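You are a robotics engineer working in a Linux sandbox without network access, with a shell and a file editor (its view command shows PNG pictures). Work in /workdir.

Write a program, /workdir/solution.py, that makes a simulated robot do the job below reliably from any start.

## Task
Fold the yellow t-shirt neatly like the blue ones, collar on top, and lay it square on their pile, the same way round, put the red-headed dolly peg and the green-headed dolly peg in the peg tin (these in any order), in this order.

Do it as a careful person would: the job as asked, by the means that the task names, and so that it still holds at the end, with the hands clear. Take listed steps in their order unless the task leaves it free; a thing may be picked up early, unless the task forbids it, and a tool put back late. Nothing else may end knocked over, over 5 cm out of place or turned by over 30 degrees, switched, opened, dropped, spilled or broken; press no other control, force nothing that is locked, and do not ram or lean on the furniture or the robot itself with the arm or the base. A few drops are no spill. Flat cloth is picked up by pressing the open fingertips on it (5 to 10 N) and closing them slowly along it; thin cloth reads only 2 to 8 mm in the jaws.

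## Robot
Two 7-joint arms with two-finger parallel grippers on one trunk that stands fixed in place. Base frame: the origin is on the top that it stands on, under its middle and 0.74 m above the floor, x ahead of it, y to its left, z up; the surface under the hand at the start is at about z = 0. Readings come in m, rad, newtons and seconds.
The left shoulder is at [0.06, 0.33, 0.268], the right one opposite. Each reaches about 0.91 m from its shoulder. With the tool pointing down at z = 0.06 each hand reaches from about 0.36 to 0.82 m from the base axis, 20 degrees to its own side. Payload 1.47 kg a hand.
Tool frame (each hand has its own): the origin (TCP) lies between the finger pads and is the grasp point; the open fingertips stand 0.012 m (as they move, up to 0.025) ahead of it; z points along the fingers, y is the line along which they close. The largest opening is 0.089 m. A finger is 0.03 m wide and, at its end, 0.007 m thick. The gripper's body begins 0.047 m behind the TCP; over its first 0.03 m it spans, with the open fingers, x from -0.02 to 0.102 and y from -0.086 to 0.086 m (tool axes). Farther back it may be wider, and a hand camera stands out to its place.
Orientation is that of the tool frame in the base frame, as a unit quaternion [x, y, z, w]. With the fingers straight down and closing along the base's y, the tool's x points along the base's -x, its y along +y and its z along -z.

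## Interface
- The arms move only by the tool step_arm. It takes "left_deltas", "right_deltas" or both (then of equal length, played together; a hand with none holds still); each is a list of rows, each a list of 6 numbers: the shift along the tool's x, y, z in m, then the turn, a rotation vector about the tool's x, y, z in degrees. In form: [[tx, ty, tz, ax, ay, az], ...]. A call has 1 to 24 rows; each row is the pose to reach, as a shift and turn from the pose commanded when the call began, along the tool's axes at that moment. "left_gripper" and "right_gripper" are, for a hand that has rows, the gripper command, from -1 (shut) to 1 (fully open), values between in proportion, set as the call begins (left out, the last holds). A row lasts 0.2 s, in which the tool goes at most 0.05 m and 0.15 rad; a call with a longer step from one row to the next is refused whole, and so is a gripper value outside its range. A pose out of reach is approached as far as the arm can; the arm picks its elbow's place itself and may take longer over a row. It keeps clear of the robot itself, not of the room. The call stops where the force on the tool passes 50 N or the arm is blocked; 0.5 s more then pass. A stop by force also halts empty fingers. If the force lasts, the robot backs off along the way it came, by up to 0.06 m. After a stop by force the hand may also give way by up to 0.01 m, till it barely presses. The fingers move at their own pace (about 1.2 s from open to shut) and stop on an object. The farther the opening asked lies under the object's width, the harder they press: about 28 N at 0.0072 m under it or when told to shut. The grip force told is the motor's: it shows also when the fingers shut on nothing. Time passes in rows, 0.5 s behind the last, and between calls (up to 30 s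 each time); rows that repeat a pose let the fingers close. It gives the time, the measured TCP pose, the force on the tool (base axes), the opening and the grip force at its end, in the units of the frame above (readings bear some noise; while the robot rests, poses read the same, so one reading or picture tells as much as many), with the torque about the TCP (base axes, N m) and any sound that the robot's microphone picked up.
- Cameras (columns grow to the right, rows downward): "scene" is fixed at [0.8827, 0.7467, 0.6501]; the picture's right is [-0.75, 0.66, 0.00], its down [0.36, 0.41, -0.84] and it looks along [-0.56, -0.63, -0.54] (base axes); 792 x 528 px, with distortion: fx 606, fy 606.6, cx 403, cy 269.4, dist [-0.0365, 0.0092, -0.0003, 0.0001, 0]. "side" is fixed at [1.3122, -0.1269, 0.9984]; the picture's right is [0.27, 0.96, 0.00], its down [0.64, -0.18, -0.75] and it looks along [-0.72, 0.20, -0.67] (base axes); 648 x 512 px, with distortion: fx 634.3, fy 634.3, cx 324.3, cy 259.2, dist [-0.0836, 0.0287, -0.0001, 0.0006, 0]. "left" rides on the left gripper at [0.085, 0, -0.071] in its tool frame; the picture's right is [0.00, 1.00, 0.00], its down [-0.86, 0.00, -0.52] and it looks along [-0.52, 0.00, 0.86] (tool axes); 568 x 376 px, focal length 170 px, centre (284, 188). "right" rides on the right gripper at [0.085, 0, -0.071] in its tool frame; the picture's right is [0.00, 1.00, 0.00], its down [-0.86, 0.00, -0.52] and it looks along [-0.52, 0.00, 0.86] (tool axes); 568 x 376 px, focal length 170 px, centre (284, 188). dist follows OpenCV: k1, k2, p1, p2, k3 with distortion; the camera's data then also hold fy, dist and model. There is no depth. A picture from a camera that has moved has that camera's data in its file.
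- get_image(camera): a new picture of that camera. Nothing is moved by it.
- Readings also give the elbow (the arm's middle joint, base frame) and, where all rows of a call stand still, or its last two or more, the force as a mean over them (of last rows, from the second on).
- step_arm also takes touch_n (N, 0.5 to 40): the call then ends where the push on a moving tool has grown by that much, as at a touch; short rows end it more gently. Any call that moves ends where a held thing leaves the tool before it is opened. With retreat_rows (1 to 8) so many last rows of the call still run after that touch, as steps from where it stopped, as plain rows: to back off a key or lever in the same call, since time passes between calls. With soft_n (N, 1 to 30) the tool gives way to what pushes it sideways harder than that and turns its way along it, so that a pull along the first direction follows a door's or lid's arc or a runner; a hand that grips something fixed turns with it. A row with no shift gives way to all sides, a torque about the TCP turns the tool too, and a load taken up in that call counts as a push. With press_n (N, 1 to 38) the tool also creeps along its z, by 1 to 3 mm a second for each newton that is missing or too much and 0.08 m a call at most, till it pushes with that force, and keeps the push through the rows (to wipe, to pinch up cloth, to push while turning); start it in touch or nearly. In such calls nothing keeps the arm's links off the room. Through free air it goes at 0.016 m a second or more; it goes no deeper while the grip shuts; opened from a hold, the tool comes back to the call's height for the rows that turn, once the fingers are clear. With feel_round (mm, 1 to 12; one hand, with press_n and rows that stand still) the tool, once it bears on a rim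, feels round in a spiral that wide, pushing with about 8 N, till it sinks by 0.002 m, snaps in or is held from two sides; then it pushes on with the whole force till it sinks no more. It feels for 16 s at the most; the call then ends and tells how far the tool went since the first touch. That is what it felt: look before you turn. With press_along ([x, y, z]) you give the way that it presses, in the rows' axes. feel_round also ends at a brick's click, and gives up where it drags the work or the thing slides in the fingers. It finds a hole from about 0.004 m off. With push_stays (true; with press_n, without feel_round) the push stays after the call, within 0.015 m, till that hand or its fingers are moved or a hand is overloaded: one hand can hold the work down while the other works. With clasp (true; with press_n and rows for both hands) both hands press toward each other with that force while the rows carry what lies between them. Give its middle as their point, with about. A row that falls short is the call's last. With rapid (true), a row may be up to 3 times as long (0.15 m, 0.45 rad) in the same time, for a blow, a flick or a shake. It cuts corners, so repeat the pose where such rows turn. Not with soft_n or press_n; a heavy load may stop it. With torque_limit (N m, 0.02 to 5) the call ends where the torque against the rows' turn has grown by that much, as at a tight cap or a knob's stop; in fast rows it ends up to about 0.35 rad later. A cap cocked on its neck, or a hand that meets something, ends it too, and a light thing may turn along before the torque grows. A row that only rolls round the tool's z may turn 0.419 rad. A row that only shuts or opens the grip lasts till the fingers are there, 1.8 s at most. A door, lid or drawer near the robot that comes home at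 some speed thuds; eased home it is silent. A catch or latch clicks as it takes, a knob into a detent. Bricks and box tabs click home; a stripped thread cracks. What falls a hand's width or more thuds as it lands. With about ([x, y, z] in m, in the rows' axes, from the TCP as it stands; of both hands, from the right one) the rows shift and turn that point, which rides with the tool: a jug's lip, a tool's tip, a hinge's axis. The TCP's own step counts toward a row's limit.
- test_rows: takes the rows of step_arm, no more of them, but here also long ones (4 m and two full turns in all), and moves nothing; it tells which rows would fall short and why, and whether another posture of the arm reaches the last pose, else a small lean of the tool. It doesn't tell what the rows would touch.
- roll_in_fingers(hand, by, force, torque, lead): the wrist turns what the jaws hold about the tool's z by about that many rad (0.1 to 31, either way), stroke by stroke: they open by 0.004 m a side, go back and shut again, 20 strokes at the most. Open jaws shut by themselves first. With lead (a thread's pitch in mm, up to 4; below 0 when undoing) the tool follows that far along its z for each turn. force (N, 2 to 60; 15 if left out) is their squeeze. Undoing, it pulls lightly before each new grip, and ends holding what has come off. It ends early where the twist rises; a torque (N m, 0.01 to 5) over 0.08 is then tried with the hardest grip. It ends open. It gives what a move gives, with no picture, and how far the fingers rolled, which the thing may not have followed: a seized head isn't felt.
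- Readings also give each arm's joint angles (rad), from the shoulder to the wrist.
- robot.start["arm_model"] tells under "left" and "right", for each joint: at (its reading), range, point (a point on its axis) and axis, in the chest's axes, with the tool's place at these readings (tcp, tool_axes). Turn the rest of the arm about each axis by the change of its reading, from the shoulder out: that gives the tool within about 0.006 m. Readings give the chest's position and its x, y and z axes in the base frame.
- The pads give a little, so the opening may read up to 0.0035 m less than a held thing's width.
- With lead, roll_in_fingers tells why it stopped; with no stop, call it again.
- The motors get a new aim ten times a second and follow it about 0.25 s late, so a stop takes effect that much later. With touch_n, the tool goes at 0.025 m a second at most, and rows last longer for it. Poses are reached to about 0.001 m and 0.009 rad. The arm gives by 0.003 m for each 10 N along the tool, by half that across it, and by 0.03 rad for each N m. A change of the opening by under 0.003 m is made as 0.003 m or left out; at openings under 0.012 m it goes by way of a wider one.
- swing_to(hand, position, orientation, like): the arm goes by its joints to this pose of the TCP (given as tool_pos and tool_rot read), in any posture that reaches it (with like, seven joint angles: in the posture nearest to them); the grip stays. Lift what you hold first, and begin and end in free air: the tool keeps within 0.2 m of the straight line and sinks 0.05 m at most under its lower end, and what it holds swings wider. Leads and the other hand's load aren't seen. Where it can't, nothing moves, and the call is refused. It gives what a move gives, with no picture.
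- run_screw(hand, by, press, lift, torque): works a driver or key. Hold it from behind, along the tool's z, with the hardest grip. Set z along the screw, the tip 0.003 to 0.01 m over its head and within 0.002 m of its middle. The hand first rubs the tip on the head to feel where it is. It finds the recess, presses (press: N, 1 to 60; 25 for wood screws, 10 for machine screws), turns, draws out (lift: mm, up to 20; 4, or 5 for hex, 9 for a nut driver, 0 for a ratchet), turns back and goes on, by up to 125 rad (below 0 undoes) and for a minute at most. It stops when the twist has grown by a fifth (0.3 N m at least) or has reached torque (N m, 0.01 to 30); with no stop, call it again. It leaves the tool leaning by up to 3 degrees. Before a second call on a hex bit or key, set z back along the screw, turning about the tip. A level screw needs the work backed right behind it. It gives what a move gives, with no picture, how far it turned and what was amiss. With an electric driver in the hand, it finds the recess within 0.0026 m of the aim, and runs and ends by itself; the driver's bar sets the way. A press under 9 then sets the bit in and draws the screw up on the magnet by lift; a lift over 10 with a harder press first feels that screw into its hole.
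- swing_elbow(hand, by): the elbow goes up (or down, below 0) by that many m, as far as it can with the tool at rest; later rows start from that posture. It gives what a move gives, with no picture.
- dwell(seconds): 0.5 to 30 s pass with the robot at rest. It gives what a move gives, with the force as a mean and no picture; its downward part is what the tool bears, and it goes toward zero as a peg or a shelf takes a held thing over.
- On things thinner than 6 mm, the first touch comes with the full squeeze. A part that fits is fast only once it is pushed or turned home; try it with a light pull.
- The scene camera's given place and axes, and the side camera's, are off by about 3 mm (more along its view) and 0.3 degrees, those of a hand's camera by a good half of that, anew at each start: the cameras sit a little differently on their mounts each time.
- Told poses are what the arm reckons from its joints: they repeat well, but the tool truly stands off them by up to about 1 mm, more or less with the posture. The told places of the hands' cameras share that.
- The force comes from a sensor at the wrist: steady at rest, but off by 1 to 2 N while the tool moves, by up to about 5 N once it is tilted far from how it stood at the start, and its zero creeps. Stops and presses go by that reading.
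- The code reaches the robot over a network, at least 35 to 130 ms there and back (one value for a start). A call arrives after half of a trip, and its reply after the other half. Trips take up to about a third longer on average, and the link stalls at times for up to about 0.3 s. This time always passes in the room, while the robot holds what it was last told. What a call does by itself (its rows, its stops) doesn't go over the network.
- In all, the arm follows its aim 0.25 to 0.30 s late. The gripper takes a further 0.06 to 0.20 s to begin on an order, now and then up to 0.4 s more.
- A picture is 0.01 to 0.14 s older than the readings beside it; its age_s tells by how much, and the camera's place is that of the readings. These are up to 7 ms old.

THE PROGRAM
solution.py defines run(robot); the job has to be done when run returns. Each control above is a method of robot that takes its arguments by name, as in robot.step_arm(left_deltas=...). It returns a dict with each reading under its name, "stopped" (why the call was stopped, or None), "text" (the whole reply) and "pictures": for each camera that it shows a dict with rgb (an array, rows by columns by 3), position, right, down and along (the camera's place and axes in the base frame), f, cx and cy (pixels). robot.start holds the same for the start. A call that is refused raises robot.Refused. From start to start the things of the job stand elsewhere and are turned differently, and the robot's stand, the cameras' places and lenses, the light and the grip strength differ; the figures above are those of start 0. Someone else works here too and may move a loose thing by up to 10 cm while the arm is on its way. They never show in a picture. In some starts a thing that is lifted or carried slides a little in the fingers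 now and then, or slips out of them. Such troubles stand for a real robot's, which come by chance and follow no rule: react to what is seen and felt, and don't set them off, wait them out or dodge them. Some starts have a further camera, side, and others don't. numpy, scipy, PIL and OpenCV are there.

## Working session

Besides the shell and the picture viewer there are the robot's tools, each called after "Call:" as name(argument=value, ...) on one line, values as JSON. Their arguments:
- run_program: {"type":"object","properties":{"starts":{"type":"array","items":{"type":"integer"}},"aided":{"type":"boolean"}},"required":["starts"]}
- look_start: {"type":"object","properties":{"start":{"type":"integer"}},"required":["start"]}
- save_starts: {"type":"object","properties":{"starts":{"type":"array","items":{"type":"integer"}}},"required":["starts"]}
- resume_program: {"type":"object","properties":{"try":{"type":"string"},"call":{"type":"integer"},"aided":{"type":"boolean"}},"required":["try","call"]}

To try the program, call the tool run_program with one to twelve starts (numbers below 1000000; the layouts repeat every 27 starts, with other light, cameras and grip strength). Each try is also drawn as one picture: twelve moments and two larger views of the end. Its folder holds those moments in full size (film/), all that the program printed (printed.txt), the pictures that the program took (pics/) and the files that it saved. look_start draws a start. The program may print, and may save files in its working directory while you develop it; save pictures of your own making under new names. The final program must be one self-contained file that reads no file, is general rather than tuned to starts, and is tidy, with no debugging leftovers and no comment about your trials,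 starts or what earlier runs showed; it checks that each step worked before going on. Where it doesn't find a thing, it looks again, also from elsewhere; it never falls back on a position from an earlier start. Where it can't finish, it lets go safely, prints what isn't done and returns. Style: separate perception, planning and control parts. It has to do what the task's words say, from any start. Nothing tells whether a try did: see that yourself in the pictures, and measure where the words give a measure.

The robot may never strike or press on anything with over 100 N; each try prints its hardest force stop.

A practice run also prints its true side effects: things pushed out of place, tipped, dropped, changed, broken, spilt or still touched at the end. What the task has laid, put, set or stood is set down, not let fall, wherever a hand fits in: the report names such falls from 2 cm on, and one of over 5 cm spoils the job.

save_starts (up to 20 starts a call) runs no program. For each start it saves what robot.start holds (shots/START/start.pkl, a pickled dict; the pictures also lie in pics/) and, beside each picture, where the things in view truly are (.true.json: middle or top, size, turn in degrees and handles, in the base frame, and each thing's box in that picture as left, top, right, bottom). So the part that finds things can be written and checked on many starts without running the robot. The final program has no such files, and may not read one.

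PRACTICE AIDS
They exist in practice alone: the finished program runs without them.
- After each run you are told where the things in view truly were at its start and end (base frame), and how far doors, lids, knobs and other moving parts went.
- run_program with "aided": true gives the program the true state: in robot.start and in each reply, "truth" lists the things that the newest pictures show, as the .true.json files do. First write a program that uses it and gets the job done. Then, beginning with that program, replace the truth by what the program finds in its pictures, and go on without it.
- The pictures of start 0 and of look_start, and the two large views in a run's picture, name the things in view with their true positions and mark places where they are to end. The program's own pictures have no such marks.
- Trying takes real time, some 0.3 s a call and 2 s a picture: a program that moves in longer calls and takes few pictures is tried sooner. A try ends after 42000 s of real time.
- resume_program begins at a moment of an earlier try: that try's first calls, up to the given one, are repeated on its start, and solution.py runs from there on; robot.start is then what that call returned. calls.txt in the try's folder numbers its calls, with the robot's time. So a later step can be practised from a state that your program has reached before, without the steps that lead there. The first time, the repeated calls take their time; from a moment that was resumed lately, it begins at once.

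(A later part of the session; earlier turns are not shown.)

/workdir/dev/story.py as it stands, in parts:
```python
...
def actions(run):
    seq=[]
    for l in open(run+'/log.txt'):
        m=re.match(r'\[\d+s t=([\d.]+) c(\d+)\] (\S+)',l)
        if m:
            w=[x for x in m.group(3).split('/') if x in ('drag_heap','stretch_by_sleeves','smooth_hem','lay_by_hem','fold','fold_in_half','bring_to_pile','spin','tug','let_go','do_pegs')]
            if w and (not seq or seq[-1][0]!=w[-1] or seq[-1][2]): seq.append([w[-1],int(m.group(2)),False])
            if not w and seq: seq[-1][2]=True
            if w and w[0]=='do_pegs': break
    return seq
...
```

View /workdir/tmp/a.png

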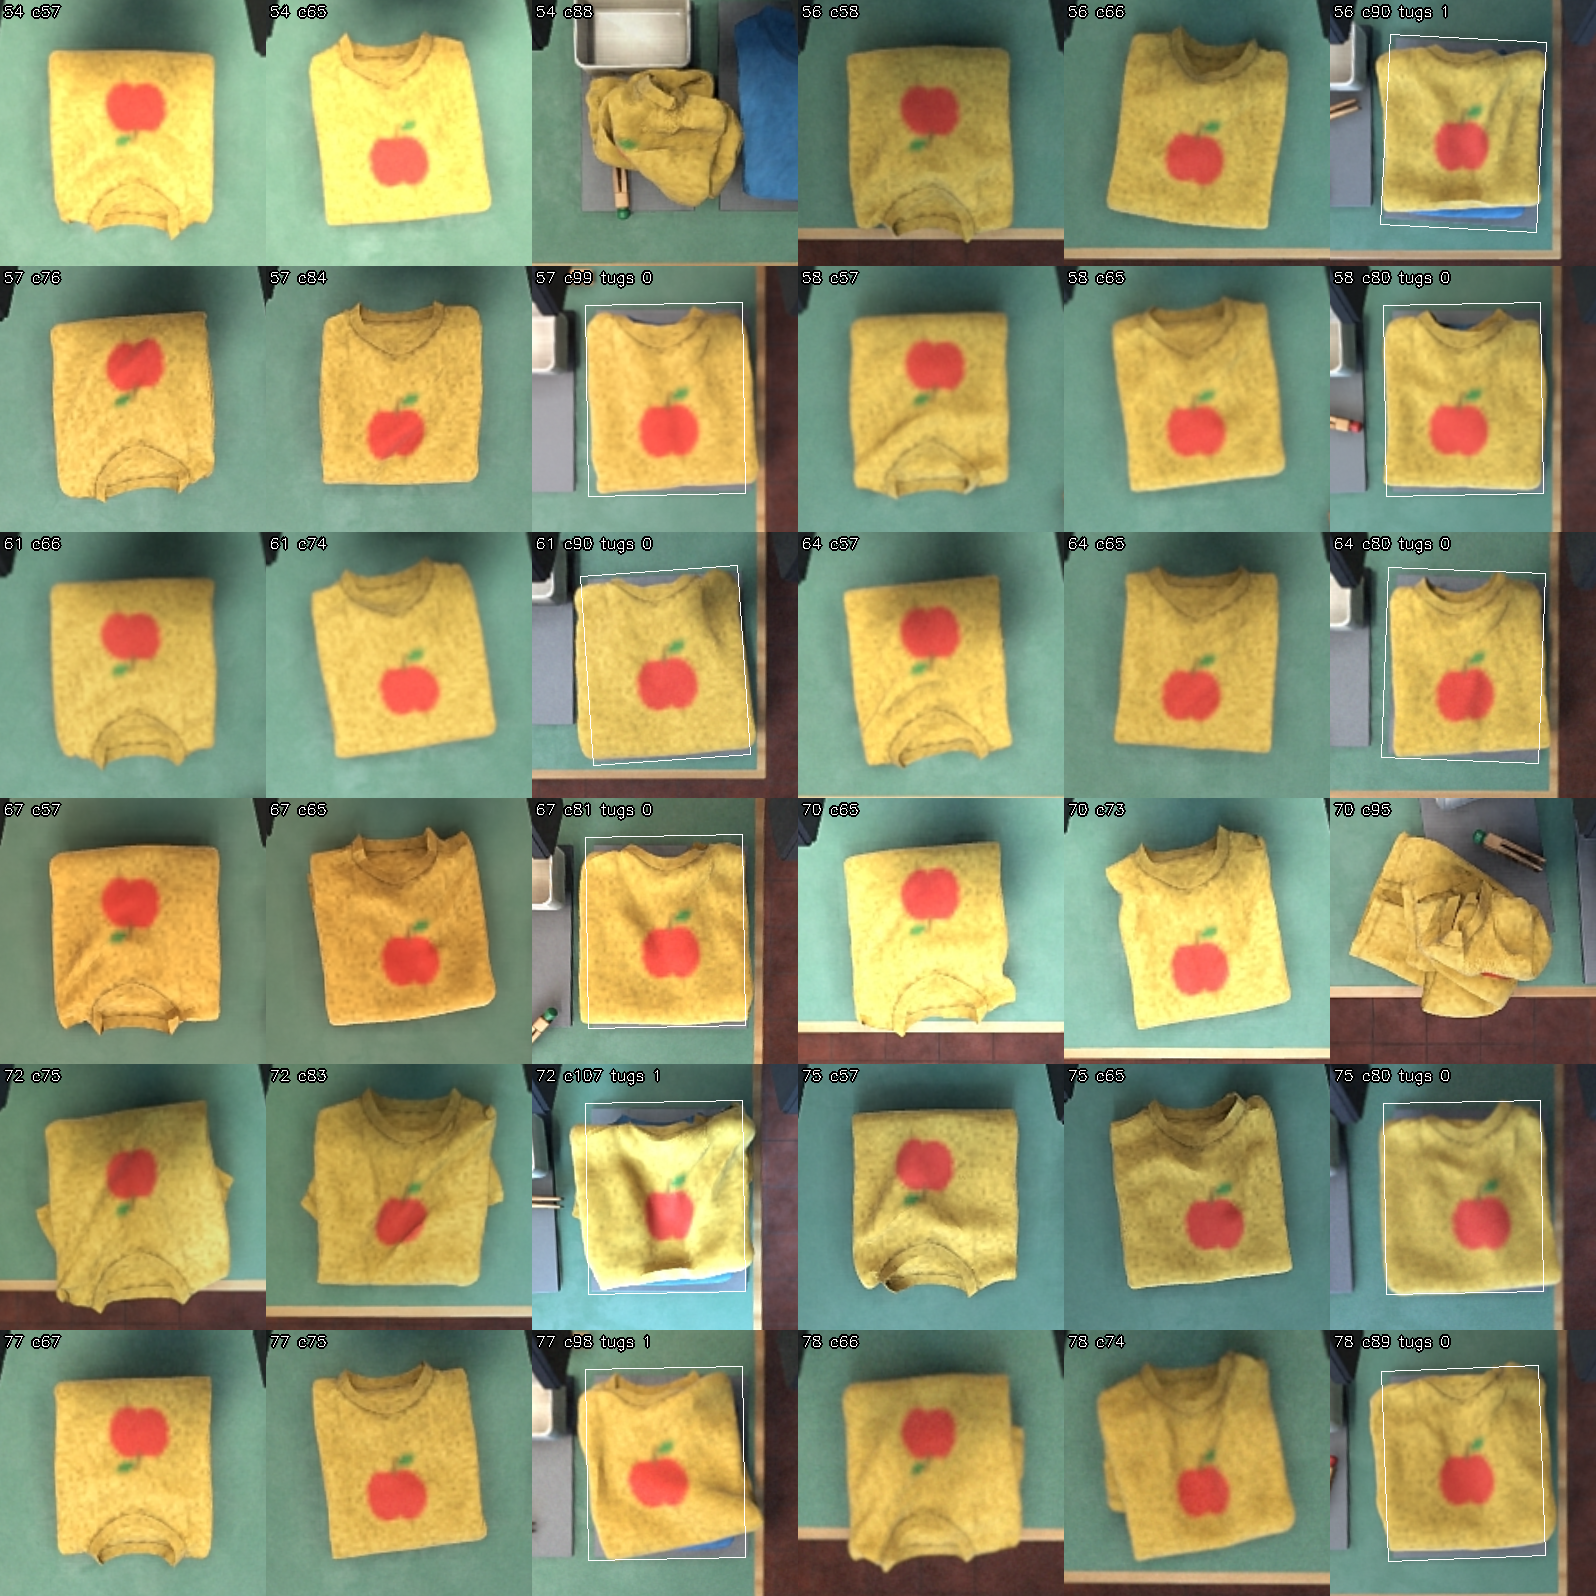

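```bash
cd /workdir; for n in 54 70 56 77; do echo == $n; grep -v "photo\|truth [^y]" runs/017_start$n/log.txt | awk '/spin/{f=1} /do_pegs/{f=0} f' | sed "s/truth yellow t-shirt //; s/'own_corners.*'neck'/'neck'/; s/bring_to_pile/btp/; s/, 'lies_open.*//" | grep -v "spin\|look_from" | cut -c1-260; done
```

```text
== 54
     {'centre': [0.428, 0.018, 0.014], 'corners': [[0.318, 0.093, 0.021], [0.331, -0.083, 0.009], [0.534, -0.065, 0.008], [0.513, 0.119, 0.031]], 'neck': [0.318, 0.003, 0.002]
       find_cloth  cloth area 0.040 hem (0.525 0.029 a5 L0.000 W0.189) body None packet (0.422 0.016 a9 L0.215 W0.192) cpu 0.08
       find_pile  (0.519 0.514 a3 L0.224 W0.186) cpu 0.07
[4748s t=131.8 c69] btp/pinch/press l:[0.339 0.078 0.034] F[0.  0.1 0.4] w58.9 r:[ 0.364 -0.073  0.036] F[-0.4  0.8  0.6] w58.9 
[4796s t=133.0 c70] btp/pinch/press/stay l:[0.34  0.077 0.03 ] F[-0.3  1.2  3.9] w59.2 r:[ 0.365 -0.071  0.03 ] F[-0.1 -0.8  4.2] w59.2 
[4844s t=134.3 c71] btp/pinch/press/stay l:[0.342 0.076 0.029] F[0.  1.6 4.6] w59.6 r:[ 0.366 -0.07   0.029] F[ 0.6 -0.8  6.1] w59.6 
[4972s t=136.7 c72] btp/pinch/stay l:[0.345 0.075 0.033] F[ 1.3  1.5 14. ] w8.5 r:[ 0.367 -0.069  0.033] F[ 1.  -0.8 14.6] w9.2 
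[5182s t=140.2 c73] btp/f/carry_cloth l:[0.457 0.097 0.307] F[ 0.4 -1.1  0.2] w7.9 r:[ 0.484 -0.056  0.306] F[-0.6  2.1 -0.5] w8.8 
     {'centre': [0.483, 0.026, 0.22], 'corners': [[0.449, 0.116, 0.292], [0.482, -0.073, 0.295], [0.538, -0.055, 0.147], [0.526, 0.106, 0.152]], 'neck': [0.455, 0.029, 0.266]
[5359s t=142.9 c75] btp/f/carry_cloth l:[0.531 0.311 0.309] F[-0.3 -9.7  0.3] w7.6 r:[0.53  0.138 0.308] F[ 0.1  9.9 -0.8] w8.5 
     TEXT right hand out of reach, approached as far as the arm can: row 8 (row 8: joint 1 at its end (1 is at the shoulder); short by 0.029 m and 0.0 rad)
[5428s t=143.7 c76] btp/f/carry_cloth l:[0.535 0.324 0.309] F[ -1.1 -15.7   0.4] w7.6 r:[0.528 0.141 0.309] F[ 0.7 16.2 -1.3] w8.5 
     TEXT right hand out of reach, approached as far as the arm can: row 1 (row 1: joint 1 at its end (1 is at the shoulder); short by 0.027 m and 0.0 rad)
[5480s t=144.6 c77] btp/f/carry_cloth l:[0.54  0.335 0.309] F[ -2.4 -22.4   0.6] w7.6 r:[0.528 0.144 0.31 ] F[ 2.1 22.3 -1. ] w8.5 
     TEXT right hand out of reach, approached as far as the arm can: row 1 (row 1: joint 1 at its end (1 is at the shoulder); short by 0.026 m and 0.035 rad)
[5531s t=145.5 c78] btp/f/carry_cloth l:[0.541 0.345 0.309] F[ -2.4 -24.5   0.4] w7.6 r:[0.528 0.146 0.31 ] F[ 2.5 25.2 -1.2] w7.6 
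     TEXT right hand out of reach, approached as far as the arm can: row 1 (row 1: joint 1 at its end (1 is at the shoulder); short by 0.025 m and 0.035 rad)
[5590s t=146.7 c79] btp/f/carry_cloth l:[0.544 0.371 0.311] F[ 0.   0.1 -0.2] w7.6 r:[0.532 0.136 0.308] F[-0.2  0.5  0. ] w0.0 stopped in row 2 (right hand): the held thing left the tool; the commanded pose is now the
     {'centre': [0.543, 0.333, 0.169], 'corners': [[0.465, 0.25, 0.102], [0.53, 0.211, 0.043], [0.625, 0.369, 0.155], [0.538, 0.407, 0.134]], 'neck': [0.512, 0.353, 0.258]
PRINT A move on the shirt failed: stopped in row 2 (right hand): the held thing left the tool; the commanded pose is now the measured one
[5659s t=148.5 c81] let_go l:[0.544 0.37  0.129] F[ 0.2 -0.3  0.1] w7.6 r:[0.532 0.136 0.308] F[0.  0.7 0.2] w0.0 
[5816s t=151.8 c82] let_go l:[0.544 0.371 0.074] F[-0.4  0.   3.3] w7.6 r:[0.532 0.136 0.308] F[0.  0.5 0.1] w0.0 stopped in row 2 (left hand): the force on the tool changed by as much as was asked; the c
[5904s t=153.6 c83] let_go/release l:[0.544 0.371 0.166] F[0.  0.  0.1] w34.7 r:[0.533 0.136 0.308] F[0.2 0.5 0.3] w0.0 
     {'centre': [0.555, 0.343, 0.044], 'corners': [[0.49, 0.393, 0.042], [0.489, 0.251, 0.012], [0.586, 0.27, 0.038], [0.631, 0.396, 0.023]], 'neck': [0.505, 0.337, 0.063]
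       find_cloth  cloth area 0.016 hem None body None packet None cpu 0.06
       find_cloth  cloth area 0.021 hem None body None packet None cpu 0.08
       find_cloth  cloth area 0.021 hem None body None packet None cpu 0.06
PRINT shirt given up Enough('second pass')
[5960s t=161.2 c89] let_go/release l:[0.518 0.351 0.363] F[ 0.1  0.1 -0.2] w34.7 r:[ 0.35 -0.2   0.36] F[ 0.2  0.3 -0.2] w34.7 
== 70
     {'centre': [0.423, 0.037, 0.013], 'corners': [[0.311, 0.103, 0.019], [0.347, -0.07, 0.02], [0.538, -0.033, 0.015], [0.503, 0.148, 0.007]], 'neck': [0.321, 0.021, 0.002]
       find_cloth  cloth area 0.038 hem (0.518 0.056 a11 L0.000 W0.179) body None packet (0.418 0.040 a10 L0.209 W0.185) cpu 0.08
       find_pile  (0.429 0.556 a5 L0.228 W0.187) cpu 0.06
[5587s t=156.0 c77] btp/pinch/press l:[0.337 0.1   0.036] F[0.3 0.2 1.2] w40.0 r:[ 0.364 -0.05   0.035] F[-0.7  0.2  1.9] w40.0 
[5646s t=157.2 c78] btp/pinch/press/stay l:[0.338 0.099 0.032] F[-0.2  0.4  2.8] w40.0 r:[ 0.365 -0.049  0.033] F[-0.8 -0.2  4.7] w40.0 
[5696s t=158.5 c79] btp/pinch/press/stay l:[0.338 0.098 0.031] F[-0.4  1.3  6. ] w40.0 r:[ 0.365 -0.049  0.032] F[-0.2 -0.7  5.7] w40.5 
[6004s t=164.1 c80] btp/pinch/stay l:[0.339 0.097 0.032] F[-1.1 -0.1  8.9] w7.7 r:[ 0.366 -0.048  0.033] F[ 0.6 -1.   8.3] w4.4 
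[6101s t=166.9 c81] btp/f/carry_cloth l:[0.457 0.124 0.311] F[ 0.2 -0.2  0.5] w6.8 r:[ 0.486 -0.027  0.308] F[-0.1  0.1  0.6] w4.0 
     {'centre': [0.453, 0.048, 0.143], 'corners': [[0.342, 0.113, 0.002], [0.382, -0.044, 0.011], [0.521, -0.006, 0.126], [0.473, 0.145, 0.146]], 'neck': [0.457, 0.047, 0.267]
[6177s t=169.1 c83] btp/f/carry_cloth l:[0.483 0.323 0.309] F[ 0.2 -1.7 -0.1] w6.8 r:[0.496 0.155 0.309] F[-0.3  2.   0.3] w4.0 
     TEXT right hand out of reach, approached as far as the arm can: row 7 (row 7: joint 1 at its end (1 is at the shoulder); short by 0.016 m and 0.0 rad)
[6209s t=170.1 c84] btp/f/carry_cloth l:[0.485 0.339 0.309] F[ 0.2 -5.6  0.5] w6.8 r:[0.494 0.155 0.309] F[-0.3  5.8  0.3] w4.0 
     TEXT right hand out of reach, approached as far as the arm can: row 1 (row 1: joint 1 at its end (1 is at the shoulder); short by 0.024 m and 0.0 rad)
[6239s t=171.0 c85] btp/f/carry_cloth l:[0.486 0.355 0.309] F[ 0.1 -0.1  0.3] w6.8 r:[0.496 0.154 0.308] F[-0.5 -0.1  0.4] w0.0 stopped in row 2 (right hand): the held thing left the tool; the commanded pose is now the
     {'centre': [0.488, 0.293, 0.114], 'corners': [[0.374, 0.234, 0.003], [0.527, 0.176, 0.011], [0.575, 0.292, 0.082], [0.478, 0.377, 0.288]], 'neck': [0.475, 0.334, 0.239]
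PRINT A move on the shirt failed: stopped in row 2 (right hand): the held thing left the tool; the commanded pose is now the measured one
[6287s t=172.5 c87] let_go l:[0.486 0.355 0.129] F[0.  0.2 0.3] w6.8 r:[0.496 0.154 0.308] F[-0.4 -0.3  0.4] w0.0 
[6434s t=176.6 c88] let_go l:[0.487 0.356 0.055] F[0.2 0.2 3.5] w6.8 r:[0.496 0.154 0.308] F[-0.6 -0.4  0.3] w0.0 stopped in row 2 (left hand): the force on the tool changed by as much as was asked; the c
[6487s t=178.4 c89] let_go/release l:[0.486 0.356 0.146] F[ 0.4 -0.5  0.4] w34.8 r:[0.496 0.154 0.308] F[-0.3 -0.2  0.5] w0.0 
     {'centre': [0.502, 0.31, 0.025], 'corners': [[0.376, 0.239, 0.006], [0.524, 0.172, 0.011], [0.597, 0.343, 0.013], [0.522, 0.412, 0.017]], 'neck': [0.465, 0.313, 0.045]
       find_cloth  cloth area 0.021 hem None body None packet None cpu 0.05
       find_cloth  cloth area 0.032 hem None body None packet None cpu 0.06
       find_cloth  cloth area 0.033 hem None body None packet None cpu 0.06
PRINT shirt given up Enough('second pass')
[6527s t=187.0 c96] let_go/release l:[0.455 0.295 0.363] F[0.2 0.1 0.4] w34.8 r:[ 0.35 -0.2   0.36] F[ 0.  -0.2  0.1] w35.2 
== 56
     {'centre': [0.426, -0.021, 0.013], 'corners': [[0.305, -0.099, 0.008], [0.512, -0.129, 0.01], [0.538, 0.056, 0.006], [0.327, 0.085, 0.009]], 'neck': [0.316, -0.003, 0.002]
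       find_cloth  cloth area 0.042 hem (0.524 -0.033 a-8 L0.000 W0.188) body None packet (0.422 -0.018 a-8 L0.220 W0.194) cpu 0.07
       find_pile  (0.390 0.456 a-2 L0.228 W0.186) cpu 0.09
[4758s t=130.6 c70] btp/pinch/press l:[0.37  0.065 0.035] F[0.1 0.4 0.1] w60.1 r:[ 0.35  -0.088  0.034] F[ 0.2 -0.7 -0.6] w60.5 
[4800s t=131.7 c71] btp/pinch/press/stay l:[0.37  0.063 0.029] F[0.2 1.5 4.3] w60.5 r:[ 0.351 -0.085  0.03 ] F[ 0.3 -2.3  4.8] w61.1 
[4917s t=134.1 c72] btp/pinch/stay l:[0.373 0.062 0.033] F[ 1.7 -0.3 12.8] w10.9 r:[ 0.353 -0.084  0.034] F[-1.3 -1.  13.9] w9.3 
[5068s t=136.7 c73] btp/f/carry_cloth l:[0.48  0.048 0.308] F[-0.1 -1.1 -0.3] w9.6 r:[ 0.46  -0.105  0.307] F[ 0.3  0.2 -1.2] w8.1 
     {'centre': [0.482, -0.028, 0.229], 'corners': [[0.442, -0.118, 0.263], [0.513, -0.113, 0.161], [0.54, 0.048, 0.165], [0.465, 0.068, 0.274]], 'neck': [0.455, -0.022, 0.257]
[5382s t=140.9 c75] btp/f/carry_cloth l:[0.494 0.524 0.309] F[ 0.  -1.3 -0.8] w9.6 r:[0.481 0.367 0.307] F[ 0.6  0.4 -2.9] w8.1 
     {'centre': [0.505, 0.448, 0.231], 'corners': [[0.485, 0.346, 0.289], [0.547, 0.365, 0.146], [0.563, 0.523, 0.169], [0.477, 0.542, 0.274]], 'neck': [0.476, 0.451, 0.258]
[5606s t=144.4 c77] btp/f/carry_cloth l:[0.342 0.529 0.09 ] F[ 0.9 -1.   1. ] w9.9 r:[0.339 0.375 0.088] F[1.7 0.  2.1] w8.1 
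     {'centre': [0.398, 0.452, 0.063], 'corners': [[0.325, 0.545, 0.057], [0.322, 0.36, 0.046], [0.492, 0.356, 0.058], [0.493, 0.546, 0.069]], 'neck': [0.344, 0.457, 0.051]
[5736s t=147.4 c79] btp/release l:[0.308 0.53  0.179] F[-0.2  0.2 -0.9] w40.0 r:[0.304 0.376 0.176] F[ 0.2 -0.9 -1. ] w40.0 
     {'centre': [0.379, 0.45, 0.064], 'corners': [[0.298, 0.542, 0.08], [0.3, 0.355, 0.071], [0.477, 0.355, 0.067], [0.479, 0.544, 0.066]], 'neck': [0.325, 0.455, 0.051]
       find_cloth  cloth area 0.035 hem (0.471 0.450 a1 L0.000 W0.186) body None packet (0.384 0.452 a-1 L0.184 W0.192) cpu 0.09
[5769s t=152.2 c82] tug/pinch/press l:[0.461 0.45  0.088] F[ 0.1  0.  -0.3] w30.4 r:[ 0.351 -0.2    0.271] F[-0.2  0.   0. ] w88.7 
[5814s t=153.3 c83] tug/pinch/press/stay l:[0.46 0.45 0.08] F[0.4 0.3 1.9] w30.4 r:[ 0.351 -0.2    0.271] F[-0.1 -0.1  0.1] w88.7 
[5867s t=154.5 c84] tug/pinch/press/stay l:[0.461 0.45  0.079] F[-0.8 -0.2  6.2] w30.4 r:[ 0.351 -0.2    0.271] F[-0.1  0.  -0.1] w88.7 
[5994s t=156.9 c85] tug/pinch/stay l:[0.463 0.451 0.079] F[1.9 0.7 4.9] w4.3 r:[ 0.351 -0.2    0.271] F[ 0.  -0.1  0. ] w88.7 
[6060s t=158.4 c86] tug/f/carry_cloth l:[0.47  0.455 0.09 ] F[-0.1  0.3 -0.5] w4.3 r:[ 0.351 -0.2    0.271] F[-0.2  0.   0. ] w88.7 
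     {'centre': [0.385, 0.452, 0.064], 'corners': [[0.307, 0.546, 0.061], [0.292, 0.363, 0.048], [0.48, 0.363, 0.07], [0.481, 0.543, 0.064]], 'neck': [0.325, 0.455, 0.051]
[6112s t=160.7 c88] tug/release l:[0.469 0.455 0.18 ] F[ 0.2  0.6 -0.7] w29.5 r:[ 0.351 -0.2    0.271] F[-0.1 -0.1  0. ] w88.7 
     {'centre': [0.385, 0.451, 0.064], 'corners': [[0.304, 0.543, 0.071], [0.292, 0.363, 0.047], [0.487, 0.362, 0.067], [0.481, 0.544, 0.061]], 'neck': [0.325, 0.455, 0.051]
       find_cloth  cloth area 0.034 hem (0.476 0.455 a2 L0.000 W0.180) body None packet (0.388 0.453 a0 L0.179 W0.187) cpu 0.09
== 77
     {'centre': [0.428, -0.05, 0.013], 'corners': [[0.313, 0.022, 0.014], [0.328, -0.15, 0.014], [0.538, -0.127, 0.021], [0.507, 0.053, 0.008]], 'neck': [0.321, -0.067, 0.003]
       find_cloth  cloth area 0.039 hem (0.526 -0.039 a8 L0.000 W0.179) body None packet (0.423 -0.051 a8 L0.212 W0.185) cpu 0.09
       find_pile  (0.518 0.412 a2 L0.225 W0.186) cpu 0.11
[4521s t=142.7 c79] btp/pinch/press l:[0.343 0.013 0.036] F[-0.4  0.3  0.7] w47.7 r:[ 0.363 -0.139  0.035] F[-0.1  0.2  2. ] w47.7 
[4600s t=143.8 c80] btp/pinch/press/stay l:[0.343 0.012 0.03 ] F[-0.3  1.1  4.5] w48.0 r:[ 0.364 -0.138  0.034] F[ 0.6 -1.   4.8] w48.0 
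[4730s t=146.0 c81] btp/pinch/stay l:[0.345 0.011 0.033] F[1.1 0.2 7.9] w9.3 r:[ 0.364 -0.137  0.034] F[ 0.1 -0.1  9.1] w5.9 
[4876s t=149.3 c82] btp/f/carry_cloth l:[0.462 0.031 0.308] F[ 0.4 -1.2 -0.2] w8.4 r:[ 0.484 -0.122  0.309] F[ 0.1  1.  -0.6] w5.3 
     {'centre': [0.482, -0.037, 0.214], 'corners': [[0.457, 0.048, 0.289], [0.462, -0.121, 0.241], [0.535, -0.103, 0.133], [0.534, 0.046, 0.157]], 'neck': [0.452, -0.045, 0.274]
[5156s t=155.1 c84] btp/f/carry_cloth l:[0.609 0.487 0.311] F[-0.3 -1.2 -0.1] w8.4 r:[0.603 0.328 0.3  ] F[0.4 1.9 0.4] w4.7 
     {'centre': [0.627, 0.42, 0.217], 'corners': [[0.61, 0.319, 0.283], [0.671, 0.348, 0.162], [0.691, 0.495, 0.165], [0.605, 0.506, 0.292]], 'neck': [0.594, 0.413, 0.274]
[5414s t=158.5 c86] btp/f/carry_cloth l:[0.455 0.481 0.09 ] F[ 0.7 -1.   1.6] w8.4 r:[0.461 0.326 0.09 ] F[0.4 1.2 1.5] w4.7 
     {'centre': [0.528, 0.415, 0.064], 'corners': [[0.452, 0.499, 0.071], [0.461, 0.312, 0.065], [0.632, 0.344, 0.064], [0.592, 0.521, 0.089]], 'neck': [0.444, 0.407, 0.051]
[5568s t=162.3 c88] btp/release l:[0.42  0.48  0.179] F[0.  0.5 0.3] w39.7 r:[0.427 0.325 0.178] F[ 0.5 -0.2 -0.3] w39.7 
     {'centre': [0.524, 0.416, 0.064], 'corners': [[0.407, 0.487, 0.054], [0.435, 0.319, 0.064], [0.633, 0.346, 0.064], [0.596, 0.526, 0.075]], 'neck': [0.429, 0.406, 0.051]
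       find_cloth  cloth area 0.037 hem (0.614 0.435 a9 L0.000 W0.184) body None packet (0.519 0.417 a8 L0.200 W0.186) cpu 0.08
[5598s t=166.2 c91] tug/pinch/press l:[0.529 0.34  0.089] F[-0.1 -0.1  1. ] w30.4 r:[ 0.35  -0.199  0.272] F[ 0.4 -0.2 -0.7] w88.7 
[5646s t=167.4 c92] tug/pinch/press/stay l:[0.53  0.34  0.085] F[-0.5 -0.4  4.1] w30.4 r:[ 0.35  -0.199  0.272] F[ 0.4 -0.1 -0.7] w88.7 
[5737s t=169.3 c93] tug/pinch/stay l:[0.53  0.34  0.085] F[ 0.4 -0.5  4.1] w4.0 r:[ 0.35  -0.199  0.272] F[ 0.3 -0.1 -0.5] w88.7 
[5794s t=170.7 c94] tug/f/carry_cloth l:[0.528 0.327 0.092] F[-0.2  0.4  0.4] w4.0 r:[ 0.35  -0.199  0.272] F[ 0.3 -0.2 -0.6] w88.7 
     {'centre': [0.522, 0.409, 0.065], 'corners': [[0.409, 0.478, 0.063], [0.422, 0.318, 0.048], [0.629, 0.344, 0.067], [0.574, 0.516, 0.082]], 'neck': [0.422, 0.395, 0.052]
[5863s t=173.1 c96] tug/release l:[0.529 0.328 0.183] F[-0.2  0.2  0. ] w30.1 r:[ 0.35  -0.199  0.272] F[ 0.3 -0.1 -0.6] w88.7 
     {'centre': [0.524, 0.412, 0.064], 'corners': [[0.41, 0.479, 0.056], [0.421, 0.318, 0.048], [0.633, 0.345, 0.064], [0.586, 0.521, 0.079]], 'neck': [0.422, 0.395, 0.051]
       find_cloth  cloth area 0.036 hem (0.610 0.432 a11 L0.000 W0.184) body None packet (0.517 0.410 a10 L0.200 W0.186) cpu 0.09
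```

```bash
cd /workdir && wc -l src/*.py && ls dev && ls
```

```text
  100 src/1_geometry.py
  304 src/2_perception.py
  313 src/3_planning.py
  151 src/4_control.py
  352 src/5_job.py
 1220 total
a_full.py
a_pegs.py
a_tail.py
base.py
base0.py
build.py
cam.py
data.py
e1.py
e2.py
e3.py
e4.py
e5.py
e6.py
ed.py
finals.py
layouts.py
lib.py
logs.py
mock.py
mock2.py
mont.py
p2.py
p3.py
perc.py
sheet.py
story.py
strips.py
tops.py
tp.py
truth.py
variants.py
wrap.py
dev
pics
runs
shots
solution.py
src
src_015
start0
tmp
```

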